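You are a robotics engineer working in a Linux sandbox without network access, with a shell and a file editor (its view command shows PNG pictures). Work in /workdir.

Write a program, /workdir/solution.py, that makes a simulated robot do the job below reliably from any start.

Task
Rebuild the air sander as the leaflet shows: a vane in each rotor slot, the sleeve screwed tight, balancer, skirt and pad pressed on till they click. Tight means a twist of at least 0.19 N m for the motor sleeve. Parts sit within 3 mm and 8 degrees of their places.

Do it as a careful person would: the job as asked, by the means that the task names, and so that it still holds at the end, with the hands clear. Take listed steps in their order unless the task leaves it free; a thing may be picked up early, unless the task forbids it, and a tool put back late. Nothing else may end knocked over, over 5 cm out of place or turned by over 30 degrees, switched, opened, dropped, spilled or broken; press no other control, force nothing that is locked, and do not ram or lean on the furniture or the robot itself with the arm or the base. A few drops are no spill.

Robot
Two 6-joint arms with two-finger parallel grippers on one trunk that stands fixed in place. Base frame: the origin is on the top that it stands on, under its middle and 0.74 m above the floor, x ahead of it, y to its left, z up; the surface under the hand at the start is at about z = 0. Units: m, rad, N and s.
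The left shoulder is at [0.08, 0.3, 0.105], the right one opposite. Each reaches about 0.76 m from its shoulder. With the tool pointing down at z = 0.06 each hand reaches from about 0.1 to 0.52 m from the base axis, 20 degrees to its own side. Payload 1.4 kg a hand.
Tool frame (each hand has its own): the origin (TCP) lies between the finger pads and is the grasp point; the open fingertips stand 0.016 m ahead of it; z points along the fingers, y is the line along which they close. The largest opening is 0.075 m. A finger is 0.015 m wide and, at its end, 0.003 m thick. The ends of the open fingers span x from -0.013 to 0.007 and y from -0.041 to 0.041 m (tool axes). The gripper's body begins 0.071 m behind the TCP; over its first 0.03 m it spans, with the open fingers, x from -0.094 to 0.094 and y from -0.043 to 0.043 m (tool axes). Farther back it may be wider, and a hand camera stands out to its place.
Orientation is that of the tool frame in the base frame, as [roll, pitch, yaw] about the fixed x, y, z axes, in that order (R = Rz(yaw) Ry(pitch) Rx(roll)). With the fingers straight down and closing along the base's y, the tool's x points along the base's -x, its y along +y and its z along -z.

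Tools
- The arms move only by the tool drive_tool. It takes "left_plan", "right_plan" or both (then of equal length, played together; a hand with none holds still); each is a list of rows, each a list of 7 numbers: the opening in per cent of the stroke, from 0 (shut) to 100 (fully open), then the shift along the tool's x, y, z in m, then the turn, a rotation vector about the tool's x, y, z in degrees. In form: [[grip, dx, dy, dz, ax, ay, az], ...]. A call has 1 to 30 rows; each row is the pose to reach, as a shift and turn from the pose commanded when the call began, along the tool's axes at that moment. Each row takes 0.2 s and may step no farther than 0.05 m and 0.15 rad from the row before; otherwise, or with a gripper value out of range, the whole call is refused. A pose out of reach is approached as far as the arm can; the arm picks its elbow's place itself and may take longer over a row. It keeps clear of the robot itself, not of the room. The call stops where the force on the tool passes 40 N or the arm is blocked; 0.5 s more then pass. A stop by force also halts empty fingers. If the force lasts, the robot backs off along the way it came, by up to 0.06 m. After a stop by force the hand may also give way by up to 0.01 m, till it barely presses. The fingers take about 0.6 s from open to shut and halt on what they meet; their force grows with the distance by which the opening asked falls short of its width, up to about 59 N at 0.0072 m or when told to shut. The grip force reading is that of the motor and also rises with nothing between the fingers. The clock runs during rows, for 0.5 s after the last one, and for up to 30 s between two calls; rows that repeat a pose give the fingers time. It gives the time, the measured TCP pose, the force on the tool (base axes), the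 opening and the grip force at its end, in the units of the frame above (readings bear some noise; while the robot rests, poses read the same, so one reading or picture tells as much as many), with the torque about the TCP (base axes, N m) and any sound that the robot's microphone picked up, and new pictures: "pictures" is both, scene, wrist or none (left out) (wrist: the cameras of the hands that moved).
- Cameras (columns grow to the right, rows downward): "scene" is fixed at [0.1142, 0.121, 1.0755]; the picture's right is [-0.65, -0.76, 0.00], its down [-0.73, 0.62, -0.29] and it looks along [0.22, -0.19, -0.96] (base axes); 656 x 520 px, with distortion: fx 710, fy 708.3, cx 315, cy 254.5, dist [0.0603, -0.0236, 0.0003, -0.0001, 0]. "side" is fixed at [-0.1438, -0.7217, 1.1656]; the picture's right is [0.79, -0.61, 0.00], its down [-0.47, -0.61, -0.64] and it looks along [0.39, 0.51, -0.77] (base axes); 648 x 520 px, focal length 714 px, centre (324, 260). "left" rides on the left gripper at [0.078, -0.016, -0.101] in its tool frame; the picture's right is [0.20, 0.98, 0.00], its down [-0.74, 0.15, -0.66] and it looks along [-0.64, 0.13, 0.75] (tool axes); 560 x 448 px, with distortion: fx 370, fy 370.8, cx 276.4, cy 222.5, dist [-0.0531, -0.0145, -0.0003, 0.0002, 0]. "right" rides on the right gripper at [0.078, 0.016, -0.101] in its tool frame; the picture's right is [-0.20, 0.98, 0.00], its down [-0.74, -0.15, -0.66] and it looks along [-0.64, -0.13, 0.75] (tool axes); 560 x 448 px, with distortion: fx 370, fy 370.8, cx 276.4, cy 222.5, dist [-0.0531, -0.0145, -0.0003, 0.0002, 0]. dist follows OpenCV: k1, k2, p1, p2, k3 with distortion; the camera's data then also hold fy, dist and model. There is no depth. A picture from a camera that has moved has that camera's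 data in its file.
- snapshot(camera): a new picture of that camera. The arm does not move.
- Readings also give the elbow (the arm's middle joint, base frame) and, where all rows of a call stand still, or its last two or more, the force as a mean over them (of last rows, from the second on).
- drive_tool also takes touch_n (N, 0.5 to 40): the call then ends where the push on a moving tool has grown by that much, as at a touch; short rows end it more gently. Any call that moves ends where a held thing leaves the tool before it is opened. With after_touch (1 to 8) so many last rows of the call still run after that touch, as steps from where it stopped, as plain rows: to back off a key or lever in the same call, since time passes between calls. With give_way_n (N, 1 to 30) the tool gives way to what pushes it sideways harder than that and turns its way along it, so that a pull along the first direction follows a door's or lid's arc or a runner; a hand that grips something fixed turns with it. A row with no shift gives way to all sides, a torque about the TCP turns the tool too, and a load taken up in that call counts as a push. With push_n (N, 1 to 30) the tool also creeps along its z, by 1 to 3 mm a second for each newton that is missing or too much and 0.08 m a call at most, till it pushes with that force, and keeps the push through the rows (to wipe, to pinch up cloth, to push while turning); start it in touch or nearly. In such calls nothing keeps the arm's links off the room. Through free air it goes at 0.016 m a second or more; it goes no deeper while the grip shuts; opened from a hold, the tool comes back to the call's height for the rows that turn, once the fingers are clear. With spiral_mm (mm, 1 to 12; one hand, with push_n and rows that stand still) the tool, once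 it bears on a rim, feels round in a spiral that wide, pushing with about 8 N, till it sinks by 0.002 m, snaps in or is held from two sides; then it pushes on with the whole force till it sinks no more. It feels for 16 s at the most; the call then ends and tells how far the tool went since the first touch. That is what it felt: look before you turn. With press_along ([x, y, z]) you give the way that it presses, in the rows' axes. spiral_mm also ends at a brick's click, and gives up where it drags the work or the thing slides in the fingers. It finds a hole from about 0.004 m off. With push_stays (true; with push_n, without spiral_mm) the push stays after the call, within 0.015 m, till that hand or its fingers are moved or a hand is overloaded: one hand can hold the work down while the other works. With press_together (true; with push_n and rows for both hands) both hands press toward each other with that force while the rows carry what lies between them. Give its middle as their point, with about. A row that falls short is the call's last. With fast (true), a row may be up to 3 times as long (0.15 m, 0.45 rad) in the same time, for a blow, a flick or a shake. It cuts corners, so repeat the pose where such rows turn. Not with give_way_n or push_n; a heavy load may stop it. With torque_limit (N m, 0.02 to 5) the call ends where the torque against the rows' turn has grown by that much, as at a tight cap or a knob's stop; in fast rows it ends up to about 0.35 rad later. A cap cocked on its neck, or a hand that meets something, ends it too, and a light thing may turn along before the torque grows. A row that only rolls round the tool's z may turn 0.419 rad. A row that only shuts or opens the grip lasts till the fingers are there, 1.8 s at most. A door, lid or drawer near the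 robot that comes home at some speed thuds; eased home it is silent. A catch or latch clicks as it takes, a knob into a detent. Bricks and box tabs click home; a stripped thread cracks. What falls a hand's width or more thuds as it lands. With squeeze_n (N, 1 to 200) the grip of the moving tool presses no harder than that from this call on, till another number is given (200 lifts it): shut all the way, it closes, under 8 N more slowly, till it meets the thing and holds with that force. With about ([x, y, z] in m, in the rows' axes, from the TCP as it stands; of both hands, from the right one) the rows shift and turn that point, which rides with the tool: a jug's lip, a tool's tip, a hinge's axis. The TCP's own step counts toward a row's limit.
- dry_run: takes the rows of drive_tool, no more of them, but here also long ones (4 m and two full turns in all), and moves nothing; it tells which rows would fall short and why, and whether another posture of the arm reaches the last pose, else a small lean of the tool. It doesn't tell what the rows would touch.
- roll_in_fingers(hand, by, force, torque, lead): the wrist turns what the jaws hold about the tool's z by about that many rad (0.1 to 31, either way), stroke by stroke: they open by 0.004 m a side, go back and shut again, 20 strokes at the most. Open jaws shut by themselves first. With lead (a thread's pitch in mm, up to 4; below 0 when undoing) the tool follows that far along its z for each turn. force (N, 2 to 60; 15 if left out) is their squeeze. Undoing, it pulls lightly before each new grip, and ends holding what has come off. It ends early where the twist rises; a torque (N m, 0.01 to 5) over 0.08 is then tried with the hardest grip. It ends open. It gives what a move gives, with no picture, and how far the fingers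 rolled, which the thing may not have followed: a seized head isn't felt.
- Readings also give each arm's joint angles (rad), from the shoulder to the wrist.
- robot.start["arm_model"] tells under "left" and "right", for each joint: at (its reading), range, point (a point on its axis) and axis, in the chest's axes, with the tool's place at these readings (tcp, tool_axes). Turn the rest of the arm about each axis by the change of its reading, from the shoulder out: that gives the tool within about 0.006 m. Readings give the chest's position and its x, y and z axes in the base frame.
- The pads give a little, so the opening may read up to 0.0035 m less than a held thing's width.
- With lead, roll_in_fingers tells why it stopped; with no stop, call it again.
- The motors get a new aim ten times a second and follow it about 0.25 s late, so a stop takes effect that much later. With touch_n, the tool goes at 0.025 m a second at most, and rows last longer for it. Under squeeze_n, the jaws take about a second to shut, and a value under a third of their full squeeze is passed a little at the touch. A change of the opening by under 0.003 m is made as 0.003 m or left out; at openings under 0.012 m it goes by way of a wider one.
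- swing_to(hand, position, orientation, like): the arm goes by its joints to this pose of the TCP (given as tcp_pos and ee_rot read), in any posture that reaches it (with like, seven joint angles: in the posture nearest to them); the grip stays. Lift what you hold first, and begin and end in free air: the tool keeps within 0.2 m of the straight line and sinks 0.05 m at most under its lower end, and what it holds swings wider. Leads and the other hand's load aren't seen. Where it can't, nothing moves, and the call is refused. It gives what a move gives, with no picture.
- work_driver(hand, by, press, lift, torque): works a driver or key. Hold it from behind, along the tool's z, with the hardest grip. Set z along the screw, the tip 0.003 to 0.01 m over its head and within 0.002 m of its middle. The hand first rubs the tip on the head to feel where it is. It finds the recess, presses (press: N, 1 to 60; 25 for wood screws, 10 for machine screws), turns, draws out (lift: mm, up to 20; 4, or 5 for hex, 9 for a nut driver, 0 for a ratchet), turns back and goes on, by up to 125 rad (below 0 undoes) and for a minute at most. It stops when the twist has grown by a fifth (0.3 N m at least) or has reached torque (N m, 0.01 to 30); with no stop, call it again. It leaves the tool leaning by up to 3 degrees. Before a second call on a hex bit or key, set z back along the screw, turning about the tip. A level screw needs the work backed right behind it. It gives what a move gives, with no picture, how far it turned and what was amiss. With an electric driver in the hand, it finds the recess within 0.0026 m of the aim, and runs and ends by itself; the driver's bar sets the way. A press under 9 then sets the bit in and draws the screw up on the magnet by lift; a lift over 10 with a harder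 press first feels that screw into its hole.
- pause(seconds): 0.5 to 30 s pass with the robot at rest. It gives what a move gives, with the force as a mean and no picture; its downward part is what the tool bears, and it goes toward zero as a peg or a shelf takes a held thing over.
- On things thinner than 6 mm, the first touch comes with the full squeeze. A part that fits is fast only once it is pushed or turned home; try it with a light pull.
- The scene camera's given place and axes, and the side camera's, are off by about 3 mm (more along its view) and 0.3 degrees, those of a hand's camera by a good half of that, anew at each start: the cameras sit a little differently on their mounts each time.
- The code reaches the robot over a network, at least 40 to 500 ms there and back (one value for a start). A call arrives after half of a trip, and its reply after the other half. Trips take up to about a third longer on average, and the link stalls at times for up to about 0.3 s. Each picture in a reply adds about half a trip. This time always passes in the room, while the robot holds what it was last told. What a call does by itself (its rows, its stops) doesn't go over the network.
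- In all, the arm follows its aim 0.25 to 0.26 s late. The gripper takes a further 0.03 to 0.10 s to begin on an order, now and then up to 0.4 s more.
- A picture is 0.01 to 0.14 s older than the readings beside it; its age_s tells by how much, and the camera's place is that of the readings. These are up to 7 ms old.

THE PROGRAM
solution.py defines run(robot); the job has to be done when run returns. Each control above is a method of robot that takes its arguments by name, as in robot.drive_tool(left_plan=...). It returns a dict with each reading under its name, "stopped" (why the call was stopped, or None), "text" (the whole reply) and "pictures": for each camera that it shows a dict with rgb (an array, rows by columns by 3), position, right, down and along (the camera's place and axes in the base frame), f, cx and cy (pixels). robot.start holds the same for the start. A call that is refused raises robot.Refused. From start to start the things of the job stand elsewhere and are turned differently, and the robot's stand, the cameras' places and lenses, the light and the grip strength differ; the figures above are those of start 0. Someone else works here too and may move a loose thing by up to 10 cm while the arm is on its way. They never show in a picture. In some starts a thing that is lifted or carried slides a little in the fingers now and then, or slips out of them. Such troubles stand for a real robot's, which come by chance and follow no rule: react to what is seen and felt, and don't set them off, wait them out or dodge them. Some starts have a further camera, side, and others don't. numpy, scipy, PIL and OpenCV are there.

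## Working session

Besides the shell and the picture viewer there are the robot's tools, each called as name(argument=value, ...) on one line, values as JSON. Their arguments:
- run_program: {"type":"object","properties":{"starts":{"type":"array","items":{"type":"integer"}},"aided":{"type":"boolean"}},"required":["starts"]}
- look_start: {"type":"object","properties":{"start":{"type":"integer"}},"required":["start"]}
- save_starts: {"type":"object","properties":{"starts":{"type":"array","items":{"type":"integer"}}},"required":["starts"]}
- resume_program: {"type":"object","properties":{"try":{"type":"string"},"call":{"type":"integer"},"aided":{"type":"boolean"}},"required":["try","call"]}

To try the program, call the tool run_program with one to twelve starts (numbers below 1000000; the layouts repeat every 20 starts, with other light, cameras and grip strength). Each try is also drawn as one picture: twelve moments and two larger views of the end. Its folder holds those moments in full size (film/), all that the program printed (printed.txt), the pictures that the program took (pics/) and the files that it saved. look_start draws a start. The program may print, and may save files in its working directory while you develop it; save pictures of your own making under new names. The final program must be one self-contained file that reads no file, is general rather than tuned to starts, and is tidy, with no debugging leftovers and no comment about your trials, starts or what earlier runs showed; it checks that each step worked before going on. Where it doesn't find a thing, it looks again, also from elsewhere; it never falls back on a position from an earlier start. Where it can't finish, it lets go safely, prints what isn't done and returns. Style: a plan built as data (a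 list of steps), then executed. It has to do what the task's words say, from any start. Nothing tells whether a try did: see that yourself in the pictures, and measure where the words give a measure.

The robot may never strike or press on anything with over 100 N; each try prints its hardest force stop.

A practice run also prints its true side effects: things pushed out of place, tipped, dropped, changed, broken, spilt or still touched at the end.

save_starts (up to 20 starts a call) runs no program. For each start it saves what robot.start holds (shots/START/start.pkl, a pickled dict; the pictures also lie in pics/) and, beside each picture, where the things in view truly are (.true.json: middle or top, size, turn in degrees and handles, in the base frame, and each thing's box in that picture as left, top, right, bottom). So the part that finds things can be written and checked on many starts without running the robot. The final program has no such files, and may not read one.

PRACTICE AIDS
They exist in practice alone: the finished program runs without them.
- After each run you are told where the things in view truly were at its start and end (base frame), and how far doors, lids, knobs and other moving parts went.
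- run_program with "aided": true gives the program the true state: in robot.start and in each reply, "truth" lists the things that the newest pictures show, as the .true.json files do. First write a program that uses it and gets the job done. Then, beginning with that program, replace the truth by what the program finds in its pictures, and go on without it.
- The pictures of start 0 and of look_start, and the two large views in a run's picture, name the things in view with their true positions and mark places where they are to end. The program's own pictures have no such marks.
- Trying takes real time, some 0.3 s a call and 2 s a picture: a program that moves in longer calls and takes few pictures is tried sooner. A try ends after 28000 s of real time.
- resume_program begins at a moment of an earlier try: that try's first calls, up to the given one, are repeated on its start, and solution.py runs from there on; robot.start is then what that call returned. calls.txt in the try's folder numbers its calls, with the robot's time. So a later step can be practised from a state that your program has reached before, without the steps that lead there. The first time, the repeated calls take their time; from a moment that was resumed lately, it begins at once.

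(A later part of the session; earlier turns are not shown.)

run_program(starts=[184,180,187,189,176,171,190,191,192,193,194,198], aided=true)

```text
start 184: the program ran to its end; ended at 1887 s after 983 calls; force stops 0; side effects: none; picture: runs/039_start184/film.png
truly, at the start (base frame, m): rear end plate middle [0.215, 0.155, 0.021], turned -175.0 degrees; rotor middle [0.43, 0.228, 0.04], turned 158.0 degrees; motor cylinder middle [0.506, 0.333, 0.023], turned -73.0 degrees; vane middle [0.465, 0.33, 0.022], turned -90.0 degrees; vane middle [0.465, 0.292, 0.022], turned -90.0 degrees; vane middle [0.465, 0.254, 0.022], turned -90.0 degrees; vane middle [0.465, 0.216, 0.022], turned -90.0 degrees; vane middle [0.465, 0.178, 0.022], turned -90.0 degrees; front end plate middle [0.255, -0.223, 0.018], turned 36.0 degrees; motor sleeve middle [0.44, -0.137, 0.039], turned 46.0 degrees; balancer middle [0.443, -0.286, 0.022], turned -144.0 degrees; dust skirt middle [0.435, -0.22, 0.021], turned -90.0 degrees; sanding pad middle [0.337, -0.346, 0.017], turned -176.0 degrees; sander work board middle [0.365, 0.03, 0.012], turned -90.0 degrees; clamped sander body middle [0.36, 0.023, 0.046], turned -90.0 degrees; leaflet middle [0.642, 0.062, 0.133], turned -91.0 degrees
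truly, at the end (base frame, m): rear end plate middle [0.36, 0.034, 0.083], turned 156.0 degrees; rotor middle [0.36, 0.034, 0.109], turned -1.0 degrees; motor cylinder middle [0.36, 0.034, 0.1], turned -114.0 degrees; vane middle [0.351, 0.042, 0.101], turned 144.0 degrees; vane middle [0.351, 0.027, 0.101], turned 33.0 degrees; vane middle [0.363, 0.023, 0.101], turned 102.0 degrees; front end plate middle [0.36, 0.034, 0.117], turned 99.0 degrees; motor sleeve middle [0.36, 0.035, 0.103], turned 69.0 degrees; balancer middle [0.443, -0.286, 0.022], turned -144.0 degrees; dust skirt middle [0.435, -0.22, 0.021], turned -90.0 degrees; sanding pad middle [0.337, -0.346, 0.017], turned -176.0 degrees; clamped sander body middle [0.36, 0.023, 0.046], turned -90.0 degrees; sander work board middle [0.365, 0.03, 0.012], turned -90.0 degrees; leaflet middle [0.642, 0.062, 0.133], turned -91.0 degrees
failure the sleeve is not to be found at 9
real 4310

start 180: the program ran to its end; ended at 1254 s after 668 calls; force stops 0; side effects: none; picture: runs/039_start180/film.png
truly, at the start (base frame, m): rear end plate middle [0.256, -0.159, 0.021], turned -102.0 degrees; rotor middle [0.5, -0.097, 0.04], turned 109.0 degrees; motor cylinder middle [0.331, 0.326, 0.023], turned -84.0 degrees; vane middle [0.465, 0.28, 0.022], turned -90.0 degrees; vane middle [0.465, 0.242, 0.022], turned -90.0 degrees; vane middle [0.465, 0.204, 0.022], turned -90.0 degrees; vane middle [0.465, 0.166, 0.022], turned -90.0 degrees; vane middle [0.465, 0.128, 0.022], turned -90.0 degrees; front end plate middle [0.235, -0.007, 0.018], turned -140.0 degrees; motor sleeve middle [0.481, 0.01, 0.039], turned -32.0 degrees; balancer middle [0.368, -0.244, 0.022], turned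 132.0 degrees; dust skirt middle [0.376, -0.388, 0.019], turned 117.0 degrees; sanding pad middle [0.484, -0.369, 0.023], turned 1.0 degrees; clamped sander body middle [0.36, -0.027, 0.046], turned -90.0 degrees; sander work board middle [0.365, -0.02, 0.012], turned -90.0 degrees; leaflet middle [0.646, 0.005, 0.133], turned -91.0 degrees
truly, at the end (base frame, m): rear end plate middle [0.36, -0.015, 0.083], turned -71.0 degrees; rotor middle [0.36, -0.016, 0.109], turned -88.0 degrees; motor cylinder middle [0.36, -0.015, 0.1], turned -128.0 degrees; vane middle [0.353, -0.007, 0.101], turned -52.0 degrees; vane middle [0.371, -0.019, 0.101], turned 164.0 degrees; vane middle [0.367, -0.005, 0.101], turned -119.0 degrees; vane middle [0.35, -0.019, 0.101], turned 24.0 degrees; vane middle [0.36, -0.027, 0.101], turned 94.0 degrees; front end plate middle [0.36, -0.016, 0.117], turned -155.0 degrees; motor sleeve middle [0.36, -0.015, 0.098], turned -50.0 degrees; balancer middle [0.36, -0.013, 0.137], turned -91.0 degrees; dust skirt middle [0.36, -0.015, 0.128], turned -170.0 degrees; sanding pad middle [0.36, -0.017, 0.15], turned 62.0 degrees; clamped sander body middle [0.36, -0.027, 0.046], turned -90.0 degrees; sander work board middle [0.365, -0.02, 0.012], turned -90.0 degrees
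failure None at 13
real 3927

start 187: the program ran to its end; ended at 1042 s after 754 calls; force stops 0; side effects: none; picture: runs/039_start187/film.png
truly, at the start (base frame, m): rear end plate middle [0.217, 0.181, 0.021], turned 147.0 degrees; rotor middle [0.478, 0.184, 0.04], turned 116.0 degrees; motor cylinder middle [0.387, 0.415, 0.023], turned -81.0 degrees; vane middle [0.465, 0.342, 0.022], turned -90.0 degrees; vane middle [0.465, 0.304, 0.022], turned -90.0 degrees; vane middle [0.465, 0.266, 0.022], turned -90.0 degrees; vane middle [0.465, 0.228, 0.022], turned -90.0 degrees; front end plate middle [0.306, -0.251, 0.018], turned -127.0 degrees; motor sleeve middle [0.453, -0.079, 0.039], turned -26.0 degrees; balancer middle [0.384, -0.211, 0.022], turned 144.0 degrees; dust skirt middle [0.523, -0.21, 0.021], turned 18.0 degrees; sanding pad middle [0.351, -0.328, 0.011], turned -5.0 degrees; clamped sander body middle [0.36, 0.073, 0.046], turned -90.0 degrees; sander work board middle [0.365, 0.08, 0.012], turned -90.0 degrees; leaflet middle [0.643, 0.083, 0.133], turned -89.0 degrees
truly, at the end (base frame, m): rear end plate middle [0.36, 0.085, 0.083], turned 116.0 degrees; rotor middle [0.36, 0.085, 0.109], turned -128.0 degrees; motor cylinder middle [0.36, 0.085, 0.1], turned -141.0 degrees; front end plate middle [0.36, 0.085, 0.117], turned -67.0 degrees; motor sleeve middle [0.36, 0.085, 0.098], turned -11.0 degrees; balancer middle [0.36, 0.088, 0.137], turned -93.0 degrees; dust skirt middle [0.36, 0.085, 0.128], turned 48.0 degrees; sanding pad middle [0.36, 0.084, 0.15], turned 38.0 degrees; clamped sander body middle [0.36, 0.073, 0.046], turned -90.0 degrees; sander work board middle [0.365, 0.08, 0.012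], turned -90.0 degrees; leaflet middle [0.643, 0.083, 0.133], turned -89.0 degrees
failure None at 13
real 3457

start 189: the program ran to its end; ended at 1648 s after 930 calls; force stops 0; side effects: none; picture: runs/039_start189/film.png
truly, at the start (base frame, m): rear end plate middle [0.244, -0.046, 0.021], turned -69.0 degrees; rotor middle [0.329, 0.266, 0.026], turned 88.0 degrees; motor cylinder middle [0.387, 0.384, 0.023], turned 62.0 degrees; vane middle [0.465, 0.38, 0.022], turned -90.0 degrees; vane middle [0.465, 0.342, 0.022], turned -90.0 degrees; vane middle [0.465, 0.304, 0.022], turned -90.0 degrees; vane middle [0.465, 0.266, 0.022], turned -90.0 degrees; vane middle [0.465, 0.228, 0.022], turned -90.0 degrees; front end plate middle [0.292, -0.174, 0.018], turned -66.0 degrees; motor sleeve middle [0.486, -0.093, 0.039], turned -155.0 degrees; balancer middle [0.314, -0.292, 0.016], turned 24.0 degrees; dust skirt middle [0.388, -0.287, 0.019], turned 103.0 degrees; sanding pad middle [0.482, -0.274, 0.023], turned 83.0 degrees; clamped sander body middle [0.36, 0.073, 0.046], turned -90.0 degrees; sander work board middle [0.365, 0.08, 0.012], turned -90.0 degrees; leaflet middle [0.638, 0.022, 0.133], turned -90.0 degrees
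truly, at the end (base frame, m): rear end plate middle [0.36, 0.084, 0.083], turned -52.0 degrees; rotor middle [0.36, 0.084, 0.109], turned 1.0 degrees; motor cylinder middle [0.36, 0.085, 0.1], turned -1.0 degrees; vane middle [0.351, 0.091, 0.101], turned 145.0 degrees; vane middle [0.364, 0.096, 0.101], turned 78.0 degrees; vane middle [0.372, 0.085, 0.101], turned -175.0 degrees; vane middle [0.351, 0.077, 0.101], turned 41.0 degrees; vane middle [0.364, 0.074, 0.101], turned 112.0 degrees; front end plate middle [0.36, 0.085, 0.117], turned -52.0 degrees; motor sleeve middle [0.36, 0.085, 0.098], turned -138.0 degrees; balancer middle [0.36, 0.087, 0.137], turned -88.0 degrees; dust skirt middle [0.36, 0.085, 0.128], turned -168.0 degrees; sanding pad middle [0.36, 0.083, 0.15], turned 127.0 degrees; clamped sander body middle [0.36, 0.073, 0.046], turned -90.0 degrees; sander work board middle [0.365, 0.08, 0.012], turned -90.0 degrees; leaflet middle [0.638, 0.022, 0.133], turned -90.0 degrees
failure None at 13
real 4754

start 176: the program ran to its end; ended at 1125 s after 707 calls; force stops 0; side effects: none; picture: runs/039_start176/film.png
truly, at the start (base frame, m): rear end plate middle [0.269, 0.269, 0.021], turned 95.0 degrees; rotor middle [0.327, 0.227, 0.026], turned 87.0 degrees; motor cylinder middle [0.333, 0.406, 0.023], turned 97.0 degrees; vane middle [0.465, 0.342, 0.022], turned -90.0 degrees; vane middle [0.465, 0.304, 0.022], turned -90.0 degrees; vane middle [0.465, 0.266, 0.022], turned -90.0 degrees; front end plate middle [0.254, 0.048, 0.018], turned -154.0 degrees; motor sleeve middle [0.41, -0.085, 0.039], turned -90.0 degrees; balancer middle [0.33, -0.209, 0.022], turned -107.0 degrees; dust skirt middle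 [0.46, -0.203, 0.021], turned -65.0 degrees; sanding pad middle [0.391, -0.323, 0.011], turned 105.0 degrees; clamped sander body middle [0.36, 0.073, 0.046], turned -90.0 degrees; sander work board middle [0.365, 0.08, 0.012], turned -90.0 degrees; leaflet middle [0.637, 0.08, 0.133], turned -90.0 degrees
truly, at the end (base frame, m): rear end plate middle [0.36, 0.085, 0.083], turned 110.0 degrees; rotor middle [0.36, 0.085, 0.109], turned 70.0 degrees; motor cylinder middle [0.36, 0.085, 0.1], turned 24.0 degrees; front end plate middle [0.36, 0.085, 0.117], turned -138.0 degrees; motor sleeve middle [0.36, 0.085, 0.098], turned -62.0 degrees; balancer middle [0.36, 0.088, 0.137], turned -90.0 degrees; dust skirt middle [0.36, 0.085, 0.128], turned -19.0 degrees; sanding pad middle [0.36, 0.084, 0.15], turned 164.0 degrees; clamped sander body middle [0.36, 0.073, 0.046], turned -90.0 degrees; sander work board middle [0.365, 0.08, 0.012], turned -90.0 degrees; leaflet middle [0.637, 0.08, 0.133], turned -90.0 degrees
failure None at 13
real 3656

start 171: the program ran to its end; ended at 1006 s after 734 calls; force stops 0; side effects: none; picture: runs/039_start171/film.png
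truly, at the start (base frame, m): rear end plate middle [0.257, 0.243, 0.021], turned 48.0 degrees; rotor middle [0.461, -0.06, 0.04], turned 98.0 degrees; motor cylinder middle [0.533, 0.342, 0.02], turned 77.0 degrees; vane middle [0.465, 0.33, 0.022], turned -90.0 degrees; vane middle [0.465, 0.292, 0.022], turned -90.0 degrees; vane middle [0.465, 0.254, 0.022], turned -90.0 degrees; vane middle [0.465, 0.216, 0.022], turned -90.0 degrees; vane middle [0.465, 0.178, 0.022], turned -90.0 degrees; front end plate middle [0.283, -0.228, 0.018], turned -6.0 degrees; motor sleeve middle [0.475, -0.182, 0.039], turned 69.0 degrees; balancer middle [0.405, -0.241, 0.022], turned 50.0 degrees; dust skirt middle [0.375, -0.319, 0.021], turned 147.0 degrees; sanding pad middle [0.48, -0.308, 0.023], turned 56.0 degrees; sander work board middle [0.365, 0.03, 0.012], turned -90.0 degrees; clamped sander body middle [0.36, 0.023, 0.046], turned -90.0 degrees; leaflet middle [0.643, 0.008, 0.133], turned -91.0 degrees
truly, at the end (base frame, m): rear end plate middle [0.36, 0.035, 0.083], turned 49.0 degrees; rotor middle [0.36, 0.035, 0.109], turned -13.0 degrees; vane middle [0.349, 0.031, 0.101], turned 18.0 degrees; front end plate middle [0.36, 0.035, 0.117], turned 8.0 degrees; motor sleeve middle [0.36, 0.035, 0.098], turned 99.0 degrees; balancer middle [0.36, 0.038, 0.137], turned -91.0 degrees; dust skirt middle [0.36, 0.035, 0.128], turned -168.0 degrees; sanding pad middle [0.36, 0.034, 0.15], turned 101.0 degrees; clamped sander body middle [0.36, 0.023, 0.046], turned -90.0 degrees; sander work board middle [0.365, 0.03, 0.012], turned -90.0 degrees
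failure None at 13
real 3452

start 190: the program ran to its end; ended at 1157 s after 775 calls; force stops 0; side effects: none; picture: runs/039_start190/film.png
truly, at the start (base frame, m): rear end plate middle [0.22, 0.145, 0.021], turned -95.0 degrees; rotor middle [0.339, 0.135, 0.04], turned 81.0 degrees; motor cylinder middle [0.333, 0.306, 0.023], turned -54.0 degrees; vane middle [0.465, 0.33, 0.022], turned -90.0 degrees; vane middle [0.465, 0.292, 0.022], turned -90.0 degrees; vane middle [0.465, 0.254, 0.022], turned -90.0 degrees; vane middle [0.465, 0.216, 0.022], turned -90.0 degrees; vane middle [0.465, 0.178, 0.022], turned -90.0 degrees; front end plate middle [0.239, -0.025, 0.018], turned 13.0 degrees; motor sleeve middle [0.494, -0.076, 0.039], turned 104.0 degrees; balancer middle [0.318, -0.344, 0.01], turned 132.0 degrees; dust skirt middle [0.401, -0.249, 0.021], turned -57.0 degrees; sanding pad middle [0.492, -0.294, 0.023], turned 25.0 degrees; sander work board middle [0.365, 0.03, 0.012], turned -90.0 degrees; clamped sander body middle [0.36, 0.023, 0.046], turned -90.0 degrees; leaflet middle [0.643, 0.039, 0.133], turned -91.0 degrees
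truly, at the end (base frame, m): rear end plate middle [0.361, 0.035, 0.083], turned -64.0 degrees; rotor middle [0.361, 0.035, 0.109], turned -156.0 degrees; motor cylinder middle [0.361, 0.036, 0.1], turned -100.0 degrees; front end plate middle [0.361, 0.035, 0.117], turned 29.0 degrees; motor sleeve middle [0.36, 0.035, 0.098], turned 120.0 degrees; balancer middle [0.361, 0.038, 0.137], turned -90.0 degrees; dust skirt middle [0.36, 0.035, 0.128], turned -10.0 degrees; sanding pad middle [0.361, 0.034, 0.15], turned 70.0 degrees; clamped sander body middle [0.36, 0.023, 0.046], turned -90.0 degrees; sander work board middle [0.365, 0.03, 0.012], turned -90.0 degrees; leaflet middle [0.643, 0.039, 0.133], turned -91.0 degrees
failure None at 13
real 3888

start 191: the program ran to its end; ended at 1395 s after 863 calls; force stops 0; side effects: none; picture: runs/039_start191/film.png
truly, at the start (base frame, m): rear end plate middle [0.257, 0.243, 0.021], turned 48.0 degrees; rotor middle [0.461, -0.06, 0.04], turned 98.0 degrees; motor cylinder middle [0.533, 0.342, 0.02], turned 77.0 degrees; vane middle [0.465, 0.33, 0.022], turned -90.0 degrees; vane middle [0.465, 0.292, 0.022], turned -90.0 degrees; vane middle [0.465, 0.254, 0.022], turned -90.0 degrees; vane middle [0.465, 0.216, 0.022], turned -90.0 degrees; vane middle [0.465, 0.178, 0.022], turned -90.0 degrees; front end plate middle [0.283, -0.228, 0.018], turned -6.0 degrees; motor sleeve middle [0.475, -0.182, 0.039], turned 69.0 degrees; balancer middle [0.405, -0.241, 0.022], turned 50.0 degrees; dust skirt middle [0.375, -0.319, 0.021], turned 147.0 degrees; sanding pad middle [0.48, -0.308, 0.023], turned 56.0 degrees; sander work board middle [0.365, 0.03, 0.012], turned -90.0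 degrees; clamped sander body middle [0.36, 0.023, 0.046], turned -90.0 degrees; leaflet middle [0.643, 0.008, 0.133], turned -91.0 degrees
truly, at the end (base frame, m): rear end plate middle [0.36, 0.035, 0.083], turned 49.0 degrees; motor cylinder middle [0.36, 0.036, 0.1], turned 35.0 degrees; front end plate middle [0.36, 0.035, 0.117], turned 40.0 degrees; motor sleeve middle [0.361, 0.035, 0.098], turned 97.0 degrees; balancer middle [0.36, 0.038, 0.137], turned -91.0 degrees; dust skirt middle [0.361, 0.035, 0.128], turned -60.0 degrees; sanding pad middle [0.36, 0.034, 0.15], turned 95.0 degrees; clamped sander body middle [0.361, 0.023, 0.046], turned -90.0 degrees; sander work board middle [0.365, 0.03, 0.012], turned -90.0 degrees
failure None at 13
real 4250

start 192: the program ran to its end; ended at 1238 s after 738 calls; force stops 0; side effects: none; picture: runs/039_start192/film.png
truly, at the start (base frame, m): rear end plate middle [0.236, 0.098, 0.021], turned -55.0 degrees; rotor middle [0.356, 0.143, 0.04], turned -18.0 degrees; motor cylinder middle [0.369, 0.249, 0.023], turned 58.0 degrees; vane middle [0.465, 0.23, 0.022], turned -90.0 degrees; vane middle [0.465, 0.192, 0.022], turned -90.0 degrees; vane middle [0.465, 0.154, 0.022], turned -90.0 degrees; vane middle [0.465, 0.116, 0.022], turned -90.0 degrees; vane middle [0.465, 0.078, 0.022], turned -90.0 degrees; front end plate middle [0.261, -0.223, 0.018], turned -172.0 degrees; motor sleeve middle [0.433, -0.227, 0.039], turned -38.0 degrees; balancer middle [0.4, -0.472, 0.01], turned -145.0 degrees; dust skirt middle [0.492, -0.347, 0.021], turned 80.0 degrees; sanding pad middle [0.364, -0.339, 0.023], turned 58.0 degrees; clamped sander body middle [0.36, -0.077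, 0.046], turned -90.0 degrees; sander work board middle [0.365, -0.07, 0.012], turned -90.0 degrees; leaflet middle [0.638, -0.054, 0.133], turned -90.0 degrees
truly, at the end (base frame, m): rear end plate middle [0.36, -0.065, 0.083], turned -72.0 degrees; rotor middle [0.36, -0.065, 0.109], turned -174.0 degrees; motor cylinder middle [0.36, -0.065, 0.1], turned 27.0 degrees; vane middle [0.356, -0.054, 0.101], turned -68.0 degrees; vane middle [0.348, -0.066, 0.101], turned 1.0 degrees; vane middle [0.358, -0.076, 0.101], turned 73.0 degrees; vane middle [0.369, -0.058, 0.101], turned -142.0 degrees; vane middle [0.37, -0.071, 0.101], turned 147.0 degrees; front end plate middle [0.361, -0.065, 0.117], turned -127.0 degrees; motor sleeve middle [0.36, -0.065, 0.098], turned -23.0 degrees; balancer middle [0.36, -0.062, 0.137], turned -93.0 degrees; dust skirt middle [0.36, -0.065, 0.128], turned 125.0 degrees; sanding pad middle [0.36, -0.067, 0.15], turned 119.0 degrees; clamped sander body middle [0.36, -0.077, 0.046], turned -90.0 degrees; sander work board middle [0.365, -0.07, 0.012], turned -90.0 degrees; leaflet middle [0.638, -0.054, 0.133], turned -90.0 degrees
failure None at 13
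real 3670

start 193: the program ran to its end; ended at 1016 s after 671 calls; force stops 0; side effects: none; picture: runs/039_start193/film.png
truly, at the start (base frame, m): rear end plate middle [0.173, 0.083, 0.021], turned -117.0 degrees; rotor middle [0.392, 0.19, 0.04], turned -171.0 degrees; motor cylinder middle [0.314, 0.426, 0.023], turned 159.0 degrees; vane middle [0.415, 0.38, 0.022], turned -90.0 degrees; vane middle [0.415, 0.342, 0.022], turned -90.0 degrees; vane middle [0.415, 0.304, 0.022], turned -90.0 degrees; vane middle [0.415, 0.266, 0.022], turned -90.0 degrees; vane middle [0.415, 0.228, 0.022], turned -90.0 degrees; front end plate middle [0.201, -0.007, 0.018], turned -17.0 degrees; motor sleeve middle [0.36, -0.085, 0.039], turned -90.0 degrees; balancer middle [0.427, -0.227, 0.022], turned 102.0 degrees; dust skirt middle [0.329, -0.182, 0.021], turned -40.0 degrees; sanding pad middle [0.352, -0.306, 0.011], turned 74.0 degrees; sander work board middle [0.315, 0.08, 0.012], turned -90.0 degrees; clamped sander body middle [0.31, 0.073, 0.046], turned -90.0 degrees; leaflet middle [0.591, 0.079, 0.133], turned -89.0 degrees
truly, at the end (base frame, m): rear end plate middle [0.311, 0.085, 0.083], turned -104.0 degrees; motor cylinder middle [0.311, 0.085, 0.1], turned 83.0 degrees; vane middle [0.301, 0.092, 0.101], turned 143.0 degrees; vane middle [0.314, 0.096, 0.101], turned 77.0 degrees; vane middle [0.322, 0.085, 0.101], turned 4.0 degrees; vane middle [0.301, 0.078, 0.101], turned 41.0 degrees; front end plate middle [0.311, 0.085, 0.117], turned 0.0 degrees; motor sleeve middle [0.31, 0.085, 0.098], turned -95.0 degrees; balancer middle [0.311, 0.088, 0.137], turned -89.0 degrees; dust skirt middle [0.31, 0.085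, 0.128], turned -11.0 degrees; sanding pad middle [0.311, 0.084, 0.15], turned -166.0 degrees; clamped sander body middle [0.31, 0.073, 0.046], turned -90.0 degrees; sander work board middle [0.315, 0.08, 0.012], turned -90.0 degrees; leaflet middle [0.591, 0.079, 0.133], turned -89.0 degrees
failure None at 13
real 3223

start 194: the program ran to its end; ended at 481 s after 348 calls; force stops 0; side effects: none; picture: runs/039_start194/film.png
truly, at the start (base frame, m): rear end plate middle [0.211, -0.013, 0.021], turned 90.0 degrees; rotor middle [0.46, 0.14, 0.04], turned 5.0 degrees; motor cylinder middle [0.307, 0.282, 0.023], turned -173.0 degrees; vane middle [0.415, 0.28, 0.022], turned -90.0 degrees; vane middle [0.415, 0.242, 0.022], turned -90.0 degrees; vane middle [0.415, 0.204, 0.022], turned -90.0 degrees; vane middle [0.415, 0.166, 0.022], turned -90.0 degrees; vane middle [0.415, 0.128, 0.022], turned -90.0 degrees; front end plate middle [0.232, -0.215, 0.018], turned 6.0 degrees; motor sleeve middle [0.427, -0.015, 0.039], turned 0.0 degrees; balancer middle [0.46, -0.334, 0.022], turned -135.0 degrees; dust skirt middle [0.324, -0.274, 0.021], turned -78.0 degrees; sanding pad middle [0.283, -0.362, 0.023], turned -170.0 degrees; clamped sander body middle [0.31, -0.027, 0.046], turned -90.0 degrees; sander work board middle [0.315, -0.02, 0.012], turned -90.0 degrees; leaflet middle [0.587, -0.02, 0.133], turned -90.0 degrees
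truly, at the end (base frame, m): rear end plate middle [0.31, -0.015, 0.083], turned 75.0 degrees; rotor middle [0.309, -0.015, 0.109], turned -16.0 degrees; motor cylinder middle [0.308, -0.015, 0.101], turned 83.0 degrees; vane middle [0.415, 0.28, 0.022], turned -90.0 degrees; vane middle [0.415, 0.242, 0.022], turned -90.0 degrees; vane middle [0.415, 0.204, 0.022], turned -90.0 degrees; vane middle [0.299, -0.019, 0.101], turned 22.0 degrees; vane middle [0.302, -0.006, 0.101], turned -51.0 degrees; front end plate middle [0.232, -0.215, 0.018], turned 6.0 degrees; motor sleeve middle [0.427, -0.015, 0.039], turned 0.0 degrees; balancer middle [0.46, -0.334, 0.022], turned -135.0 degrees; dust skirt middle [0.324, -0.274, 0.021], turned -78.0 degrees; sanding pad middle [0.283, -0.362, 0.023], turned -170.0 degrees; clamped sander body middle [0.31, -0.027, 0.046], turned -90.0 degrees; sander work board middle [0.315, -0.02, 0.012], turned -90.0 degrees; leaflet middle [0.587, -0.02, 0.133], turned -90.0 degrees
failure there is no free way for the right arm at 5
real 1794

start 198: the program ran to its end; ended at 1136 s after 662 calls; force stops 0; side effects: none; picture: runs/039_start198/film.png
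truly, at the start (base frame, m): rear end plate middle [0.229, 0.271, 0.021], turned 77.0 degrees; rotor middle [0.322, 0.256, 0.026], turned -180.0 degrees; motor cylinder middle [0.358, 0.398, 0.02], turned -11.0 degrees; vane middle [0.415, 0.33, 0.022], turned -90.0 degrees; vane middle [0.415, 0.292, 0.022], turned -90.0 degrees; vane middle [0.415, 0.254, 0.022], turned -90.0 degrees; vane middle [0.415, 0.216, 0.022], turned -90.0 degrees; vane middle [0.415, 0.178, 0.022], turned -90.0 degrees; front end plate middle [0.205, 0.064, 0.018], turned 175.0 degrees; motor sleeve middle [0.273, -0.119, 0.039], turned 21.0 degrees; balancer middle [0.391, -0.381, 0.01], turned 160.0 degrees; dust skirt middle [0.385, -0.22, 0.021], turned -90.0 degrees; sanding pad middle [0.32, -0.34, 0.019], turned 106.0 degrees; sander work board middle [0.315, 0.03, 0.012], turned -90.0 degrees; clamped sander body middle [0.31, 0.023, 0.046], turned -90.0 degrees; leaflet middle [0.589, 0.044, 0.133], turned -89.0 degrees
truly, at the end (base frame, m): rear end plate middle [0.31, 0.035, 0.083], turned 90.0 degrees; rotor middle [0.31, 0.035, 0.109], turned -153.0 degrees; motor cylinder middle [0.31, 0.035, 0.1], turned -119.0 degrees; front end plate middle [0.31, 0.035, 0.117], turned -171.0 degrees; motor sleeve middle [0.31, 0.035, 0.098], turned 37.0 degrees; balancer middle [0.31, 0.038, 0.137], turned -89.0 degrees; dust skirt middle [0.31, 0.035, 0.128], turned -41.0 degrees; sanding pad middle [0.31, 0.034, 0.15], turned -147.0 degrees; clamped sander body middle [0.31, 0.023, 0.046], turned -90.0 degrees; sander work board middle [0.315, 0.03, 0.012], turned -90.0 degrees; leaflet middle [0.589, 0.044, 0.133], turned -89.0 degrees
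failure None at 13
real 3330
```

```bash
cd /workdir/dev; cp /tmp/final_35.py /workdir/solution.py; for s in 184 180 187 189 176 171 190 191 192 193 194 198; do echo "--- $s"; grep -h "FAILED\|CRASH\|\] ! \|stopover\|swept\|tracked\|thud" ../runs/039_start$s/log.txt | sed 's/  */ /g' | cut -c1-130 | head -8; done
```

```text
--- 184
[439 650s] FAILED the right arm was stopped: stopped in row 15 (right hand): the held thing left the tool; the commanded pose is n
[483 731s] swept sleeve 0.37 False
[515 808s] swept sleeve 0.33 False
[549 880s] swept sleeve 0.29 False
[549 880s] FAILED the sleeve is not to be found
[591 976s] swept sleeve 0.37 False
[623 1048s] swept sleeve 0.33 False
[657 1118s] swept sleeve 0.29 False
--- 180
--- 187
--- 189
[69 142s] plan rotor left stopover lean 90 11.72 0.02 [0.12 0.25 1.9 0.97 1.59 0.1 ] [-0.04 -0.14 2.31 0.95 1.6 1.5 ]
[72 154s] plan rotor left stopover lean 90 11.94 0.02 [0.12 0.25 1.91 0.97 1.6 0.11] [ 0.05 0.06 2.13 0.94 1.6 -1.01]
[267 436s] FAILED the rotor would not go in
[756 1289s] plan balancer right stopover lean 14 12.82 0.02 [-0.42 0.38 2.03 1.02 0.72 -0.62] [ 0.39 -0.04 2.18 1. 1.83 1.21]
[759 1299s] plan balancer right stopover lean 14 12.39 0.02 [-0.28 0.21 2.05 1.12 1.36 1.42] [ 0.38 -0.04 2.19 0.94 1.39 -1.01]
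[771 1334s] FAILED the right arm was stopped: stopped in row 4 (right hand): the held thing left the tool; the commanded pose is n
[777 1347s] plan balancer right stopover lean 6 12.65 0.02 [ 0.14 0.13 2.08 1. 1.5 -1.43] [0.31 0.03 2.13 0.99 1.68 0.83]
--- 176
[67 128s] plan rotor left stopover lean 90 11.89 0.02 [0.22 0.29 1.86 1.01 1.55 0.17] [ 0.55 0.01 2.17 0.96 1.54 -1.07]
[127 230s] FAILED the cylinder is not where it was
--- 171
[576 807s] plan balancer right stopover lean 2 13.31 0.02 [ 0.31 0.37 1.72 1.08 1.58 -1.64] [0.11 0.47 1.58 1.13 1.55 0.79]
--- 190
[248 322s] FAILED the cylinder would not go in
--- 191
[551 935s] FAILED the left arm was stopped: stopped in row 16 (left hand): the held thing left the tool; the commanded pose is now
[583 1002s] plan balancer right stopover lean 2 13.35 0.02 [ 0.32 0.34 1.78 1.02 1.6 -1.64] [0.12 0.48 1.57 1.13 1.55 0.77]
[719 1198s] plan skirt right stopover lean 2 11.56 0.02 [-0.2 0.24 1.96 0.97 1.55 1.61] [ 0.1 0.2 2. 1. 1.58 -0.19]
--- 192
[150 261s] FAILED the cylinder does not sit right
--- 193
--- 194
[35 52s] swept rotor 0.53 [151.06 155.24 11.34]
[127 194s] ! drive_tool stopped in row 7 (left hand): the held thing left the tool; the commanded pose is now the measured one ['h
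[128 195s] FAILED the left arm was stopped: stopped in row 7 (left hand): the held thing left the tool; the commanded pose is now 
[267 375s] FAILED the right arm cannot reach there
[331 453s] FAILED there is no free way for the right arm
[334 458s] FAILED there is no free way for the right arm
[337 462s] FAILED there is no free way for the right arm
[340 467s] FAILED there is no free way for the right arm
--- 198
[36 92s] FAILED the left arm cannot reach there
[79 153s] plan rotor left stopover lean 90 11.15 0.02 [ 0.35 0.05 2.13 0.91 1.55 -1.18] [ 0.39 -0.2 2.35 0.94 1.56 -1.14]
```

```bash
cd /workdir/dev; ./lg 39 184 420 456 "step \|look " | cut -c1-150 | head -30; echo ------; ./lg 39 194 255 345 "step \|fit vane\|fit rotor" | cut -c1-190 | head -70
```

```text
[420 622s] fit front plate q=0.75 n=136 at [ -1.11 -0.84 112.13] up [0.57 0.99] yaw 59.2 d [-0.15 -0.05 0.08 -1.39 2.75 0. ]
[420 622s] seen [ -0.34 0.08 1.13 -17.27 9.89 -13.79]
[424 626s] fit front plate q=0.75 n=208 at [ -0.88 -0.8 111.5 ] up [-0.45 -0.13] yaw 59.2 d [-0.15 0.12 0.5 2.3 -7.9 -0.01]
[424 626s] sits? front plate [0.11 0.13 0.5 ] 0.47 False
[424 626s] === mark 424 STEP 9 sleeve real 1989
[424 626s] sits? sleeve [ 79.93 172.51 64.07] 0.59 False
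[424 626s] plan sleeve right direct lean 30 3.97 0.02 [ 0.39 0.29 1.81 0.57 1.52 -0.09] [0.83 0.37 1.43 0.84 1.61 0.07]
[427 633s] fit sleeve q=0.65 n=171 at [ 80.94 -171.33 11.55] up [-0.15 0.31] yaw -0.1 d [ 0.67 1.23 -0.38 -1.78 -12.28 0.46]
[427 633s] sight sleeve 0.63 0 3
[429 636s] fit sleeve q=0.65 n=201 at [ 80.54 -170.96 12.04] up [-0.31 0.11] yaw -0.1 d [-0.47 0.27 0.49 3.39 -2.68 0.02]
[433 640s] fit sleeve q=0.67 n=200 at [ 80.32 -171.24 12.22] up [-0.35 0.05] yaw -0.1 d [-0.24 -0.31 0.18 1.03 -0.67 0.01]
[435 643s] shut sleeve 53.8 51.4
[437 644s] fit sleeve q=0.69 n=170 at [ 82.55 -171.06 38.81] up [-0.86 -0.29] yaw -0.1 d [ 0.45 -0.91 0.04 1.04 1.05 0.04]
[437 644s] hold [17.91 -0.97 40.76] gap 53.8
[438 649s] ! drive_tool stopped in row 15 (right hand): the held thing left the tool; the commanded pose is now the measured one ['stopped in row 15 (
[439 650s] FAILED the right arm was stopped: stopped in row 15 (right hand): the held thing left the tool; the commanded pose is now the measured one
[439 650s] === mark 439 failed real 2027
[444 660s] fit sleeve q=0.19 n=204 at [ 3.13 3.32 151.45] up [0.76 1.32] yaw 15.2 d [ 7.48 3.93 3.95 -22.73 8.56 -0.24]
[444 660s] sight sleeve 0.17 0 1
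[448 672s] fit sleeve q=0.19 n=204 at [ -3.27 -1.66 147. ] up [ 1.46 -3.46] yaw 15.1 d [ 1.41 -3.33 -0.55 60.64 20.88 -3.15]
[448 672s] sight sleeve 0.16 0 1
------
[257 364s] look right q=0.44 n=187 d= [-0.63 0.31 0.67 2.63 -2.05 -0.39]
[257 364s] sight vane 0.57 0 1
[259 366s] look right q=0.40 n=188 d= [-0.81 -0.2 1.07 3.86 0.1 0.82]
[265 373s] look right q=0.46 n=169 d= [-0.36 -0.67 1.32 4.82 -2.5 -0.94]
[267 375s] shut vane 0.0 15.8
[267 375s] FAILED the right arm cannot reach there
[267 375s] === mark 267 failed real 1571
[269 376s] look right q=0.41 n=180 d= [-1.85 -0.91 -0.14 1.74 -1.87 0.33]
[274 387s] look left q=0.63 n=277 d= [-0.51 -0.01 -0.36 1.32 1.87 -0.42]
[276 389s] look left q=0.56 n=197 d= [-0.51 -0.21 -0.02 0.74 1.59 -1.53]
[278 392s] look left q=0.70 n=172 d= [-0.73 -0.16 0.22 0.17 1.39 0.8 ]
[278 392s] plan vane left direct lean 33 6.7 0.02 [ 0.19 0.33 1.79 0.86 0.98 -1.3 ] [ 0.72 0.4 1.33 1.3 0.97 -1.37]
[281 398s] look left q=0.59 n=384 d= [ 0.17 0.19 -0.57 2.51 -1.29 1.1 ]
[281 398s] sight vane 0.6 0 1
[283 400s] look left q=0.59 n=320 d= [-0.52 -0.55 0.07 0.29 1.19 -0.69]
[289 406s] look left q=0.58 n=325 d= [ 0.55 0.81 0.01 -0.57 -1.71 0.63]
[291 408s] look left q=0.60 n=338 d= [ 0.71 0.34 0.31 -0.18 -0.88 1.45]
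[293 410s] shut vane 1.9 53.0
[295 411s] look left q=0.60 n=393 d= [ 0.5 0.48 0.56 -0.16 -0.42 0.64]
[295 411s] hold [ 6.87 0.49 27.2 ] gap 1.9
[299 428s] === mark 299 vane above real 1657
[300 428s] look left q=0.75 n=403 d= [-0.97 -0.46 0.21 -1.04 -2.73 -0.98]
[301 428s] look right q=0.57 n=476 d= [ 1.43 -1.7 0.01 0.54 2.14 -3.71]
[301 428s] align [ 1.54 -4.99 2.61 -11.65 -14.2 -18. ]
[303 430s] look left q=0.79 n=394 d= [-0.15 -0.18 0.86 -1.38 -5.54 0.38]
[304 430s] look right q=0.58 n=475 d= [ 1.37 -1.63 -0.08 -0.35 1.81 -3.56]
[304 430s] align [ 1.14 -0.1 -1.41 7.86 -1.83 5.39]
[306 433s] look left q=0.77 n=401 d= [-0.23 -0.44 0.71 -1.77 -3.37 1.34]
[307 433s] look right q=0.57 n=473 d= [ 0.83 -1.64 0.03 -0.61 -1.55 -2.38]
[307 433s] align [ 3.17 -1.85 1.99 -6. -3.24 12.45]
[309 435s] look left q=0.74 n=394 d= [-0.48 -0.38 0.57 -0.83 -2.84 -0.18]
[310 435s] look right q=0.59 n=475 d= [ 0.97 -1.36 -0.16 0.15 2.38 -2.61]
[310 435s] align [ 1.43 0.03 1.33 15.19 13.18 -23.79]
[312 437s] look left q=0.74 n=391 d= [-0.38 -0.36 0.58 -1.8 -2.69 -0.42]
[313 437s] look right q=0.61 n=475 d= [ 0.99 -1.27 -0.08 0.17 1.96 -2.53]
[313 437s] align [ 0.35 0.16 0.78 15.93 19.61 -30.42]
[315 440s] look left q=0.77 n=390 d= [ 0. -0.02 0.77 -1.01 -2.36 1.17]
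[316 440s] look right q=0.60 n=476 d= [ 1.35 -1.37 -0.09 0.23 1.62 -3.87]
[316 440s] align [ 0.08 -0.49 0.98 8.97 17.7 -28.08]
[318 442s] look left q=0.74 n=391 d= [-0.08 -0.22 0.64 -1.96 -1.55 1.4 ]
[319 442s] look right q=0.56 n=476 d= [ 0.18 -1.13 0.16 -0.19 -1.56 -0.35]
[319 442s] align [ 0.04 -0.19 0.85 12.37 18.61 -29.26]
[321 444s] look left q=0.77 n=390 d= [-0.24 -0.36 0.36 -1.41 -1.2 0.71]
[322 444s] look right q=0.57 n=479 d= [ 0.82 -1.04 0. 0.67 2.1 -2.6 ]
[322 444s] align [ -0.02 -0.12 0.63 13.59 17.95 -30.26]
[324 448s] sunk -3.29 [-0.85 30.63 -5.18 2.84 -1.45 3.05]
[325 448s] look left q=0.77 n=406 d= [-0.91 -0.71 -0.13 -0.01 0.3 -1.86]
[326 448s] look right q=0.58 n=479 d= [ 0.72 -0.98 0.26 0.68 1.6 -2.42]
[326 448s] seen [-0.09 0.12 -2.83 17.25 -4.25 29.67]
[329 451s] look left q=0.76 n=380 d= [-0.21 -0.08 0.31 -0.02 -2.31 -0.71]
[330 451s] look right q=0.58 n=479 d= [ 0.59 -0.89 0.23 0.78 1.59 -1.88]
[330 451s] vane sits? 3 [(np.float64(0.34), np.float64(-0.7)), (np.float64(0.3), np.float64(-0.4)), (np.float64(0.25), np.float64(3.9))]
[330 451s] === mark 330 STEP 5 vane real 1748
[330 451s] plan vane left direct lean 33 6.71 0.02 [ 0.09 0.33 1.79 0.93 0.98 -1.43] [ 0.72 0.4 1.33 1.29 0.98 -1.37]
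[331 453s] FAILED there is no free way for the right arm
[331 453s] === mark 331 failed real 1750
[333 456s] plan vane left direct lean 33 6.71 0.02 [ 0.09 0.33 1.79 0.93 0.98 -1.43] [ 0.72 0.4 1.33 1.29 0.98 -1.37]
[334 458s] FAILED there is no free way for the right arm
[334 458s] === mark 334 failed real 1758
[336 461s] plan vane left direct lean 33 7.51 0.02 [ 0.09 0.33 1.79 0.93 0.98 -1.43] [ 0.72 0.4 1.33 1.29 0.98 -1.37]
[337 462s] FAILED there is no free way for the right arm
[337 462s] === mark 337 failed real 1764
[339 466s] plan vane left direct lean 33 7.51 0.02 [ 0.09 0.33 1.79 0.93 0.98 -1.43] [ 0.72 0.4 1.33 1.29 0.98 -1.37]
[340 467s] FAILED there is no free way for the right arm
[340 467s] === mark 340 failed real 1771
[342 470s] plan vane left direct lean 33 8.31 0.02 [ 0.09 0.33 1.79 0.93 0.98 -1.43] [ 0.72 0.4 1.33 1.29 0.98 -1.37]
[343 471s] FAILED there is no free way for the right arm
[343 471s] === mark 343 failed real 1777
[345 475s] plan vane left direct lean 33 8.31 0.02 [ 0.09 0.33 1.79 0.93 0.98 -1.43] [ 0.72 0.4 1.33 1.29 0.98 -1.37]
```

```bash
cd /workdir/dev; sed -n '/def way(/,$p' ../src/f_cell.py
```

```text
    def way(self, arm, goal, alone=False):
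        """The corners of a way to a posture that keeps clear of everything, or None."""
        bodies, ends = self.obstacles(), [arm.q, goal]
        rooms = [self.room_for(arm, q, bodies, 0.015) - 0.001 for q in ends]
        places = [arm.pose(q)[:3, 3] for q in ends]
        closest = min(0, self.apart(arm, arm.q) - 0.002)

        def free(q, lenience):
            place, share = arm.pose(q)[:3, 3], 1 if lenience < 0.01 else 0.7
            wanted = min(0.014, *[min(room, room * share) + 0.12 * max(np.linalg.norm(place - p) + min(room, 0) * 3 - lenience, 0)
                                  for room, p in zip(rooms, places)])
            return (self.room_for(arm, q, bodies, max(wanted, 0)) >= wanted and arm.limbs(q)[:, 2].min() > 0.09
                    and (alone or self.apart(arm, q) >= closest) and (arm.unfolded(q, 0.012) or not arm.unfolded(arm.q, 0.01)))

        levels = [0.0, 0.07, 0.1, 0.13, 0.16, 0.19, 0.22, 0.26]
        if np.linalg.norm((places[0] - places[1])[:2]) > 0.08:
            levels = levels[3 if arm.load else 2:]
        for lenience, radius, level in itertools.product((0.005, 0.02, 0.06, 0.15), (0.0, 0.24, 0.29), levels):
            corners = [arm.q] + [self.raised(arm, q, level, radius) for q in ends] + [goal]
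            if all(free(q, lenience) for a, b in zip(corners, corners[1:]) for q in self.between(arm, a, b, 0.011)):
                return corners
        return None

    def travel(self, arm, goal):
        """Takes the arm to a posture. The other arm makes way if it has to."""
        corners = self.way(arm, goal)
        if corners is None and self.way(arm, goal, alone=True) is not None:
            other = self.other(arm)
            for bearing in (0.15, 0.8):
                if corners is None:
                    self.go(other, self.way(other, self.parking(other, bearing)))
                    corners = self.way(arm, goal)
        self.go(arm, corners)

    def go(self, arm, corners):
        if corners is None:
            raise Failed(f"there is no free way for the {arm.hand} arm")
        legs = [self.between(arm, a, b, 0.035) for a, b in zip(corners, corners[1:])]
        path = [q for leg in legs for q in leg + leg[-1:]]
        if path:
            arm.follow(path, wait=1)

    def way_out(self, arm):
        """How far the load has to rise to come off the sander."""
        T = arm.pose() @ arm.hold if arm.load else shift(z=1)
        return 0.147 - T[2, 3] if np.hypot(*T[:2, 3]) < 0.03 else 0.0

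    def back_away(self, arm):
        """Lifts the hand straight up, or as nearly so as the arm can."""
        try:
            path = arm.line(shift(z=max(0.04, self.way_out(arm))) @ arm.pose())
        except Failed:
            path = [self.raised(arm, arm.q, arm.pose()[2, 3] + 0.01 * k) for k in range(1, 5)]
        arm.follow(path, free=False)

    def set_jaws(self, arm, opening):
        """Sets the empty jaws. Where they could meet something on their way, the hand rises first."""
        gaps = np.linspace(arm.gap, opening, 9) if abs(opening - arm.gap) > 3 * MM else []
        if any(self.room_for(arm, arm.q, self.obstacles(), 0.008, gap) < 0.008 for gap in gaps):
            self.back_away(arm)
        arm.set_opening(opening, 200)
        if arm.gap > opening + 5 * MM:
            arm.set_opening(STROKE)
            self.back_away(arm)
            raise Failed(f"the {arm.hand} jaws caught on something")

    def park(self, arm):
        self.travel(arm, self.parking(arm))

    def parking(self, arm, bearing=0.15):
        bearing *= arm.side
        return arm.posture(pose(tool_axes(bearing, 0.45), arm.foot * [1, 1, 0] + toward(bearing) * 0.28 + UP * 0.2))[0]
```

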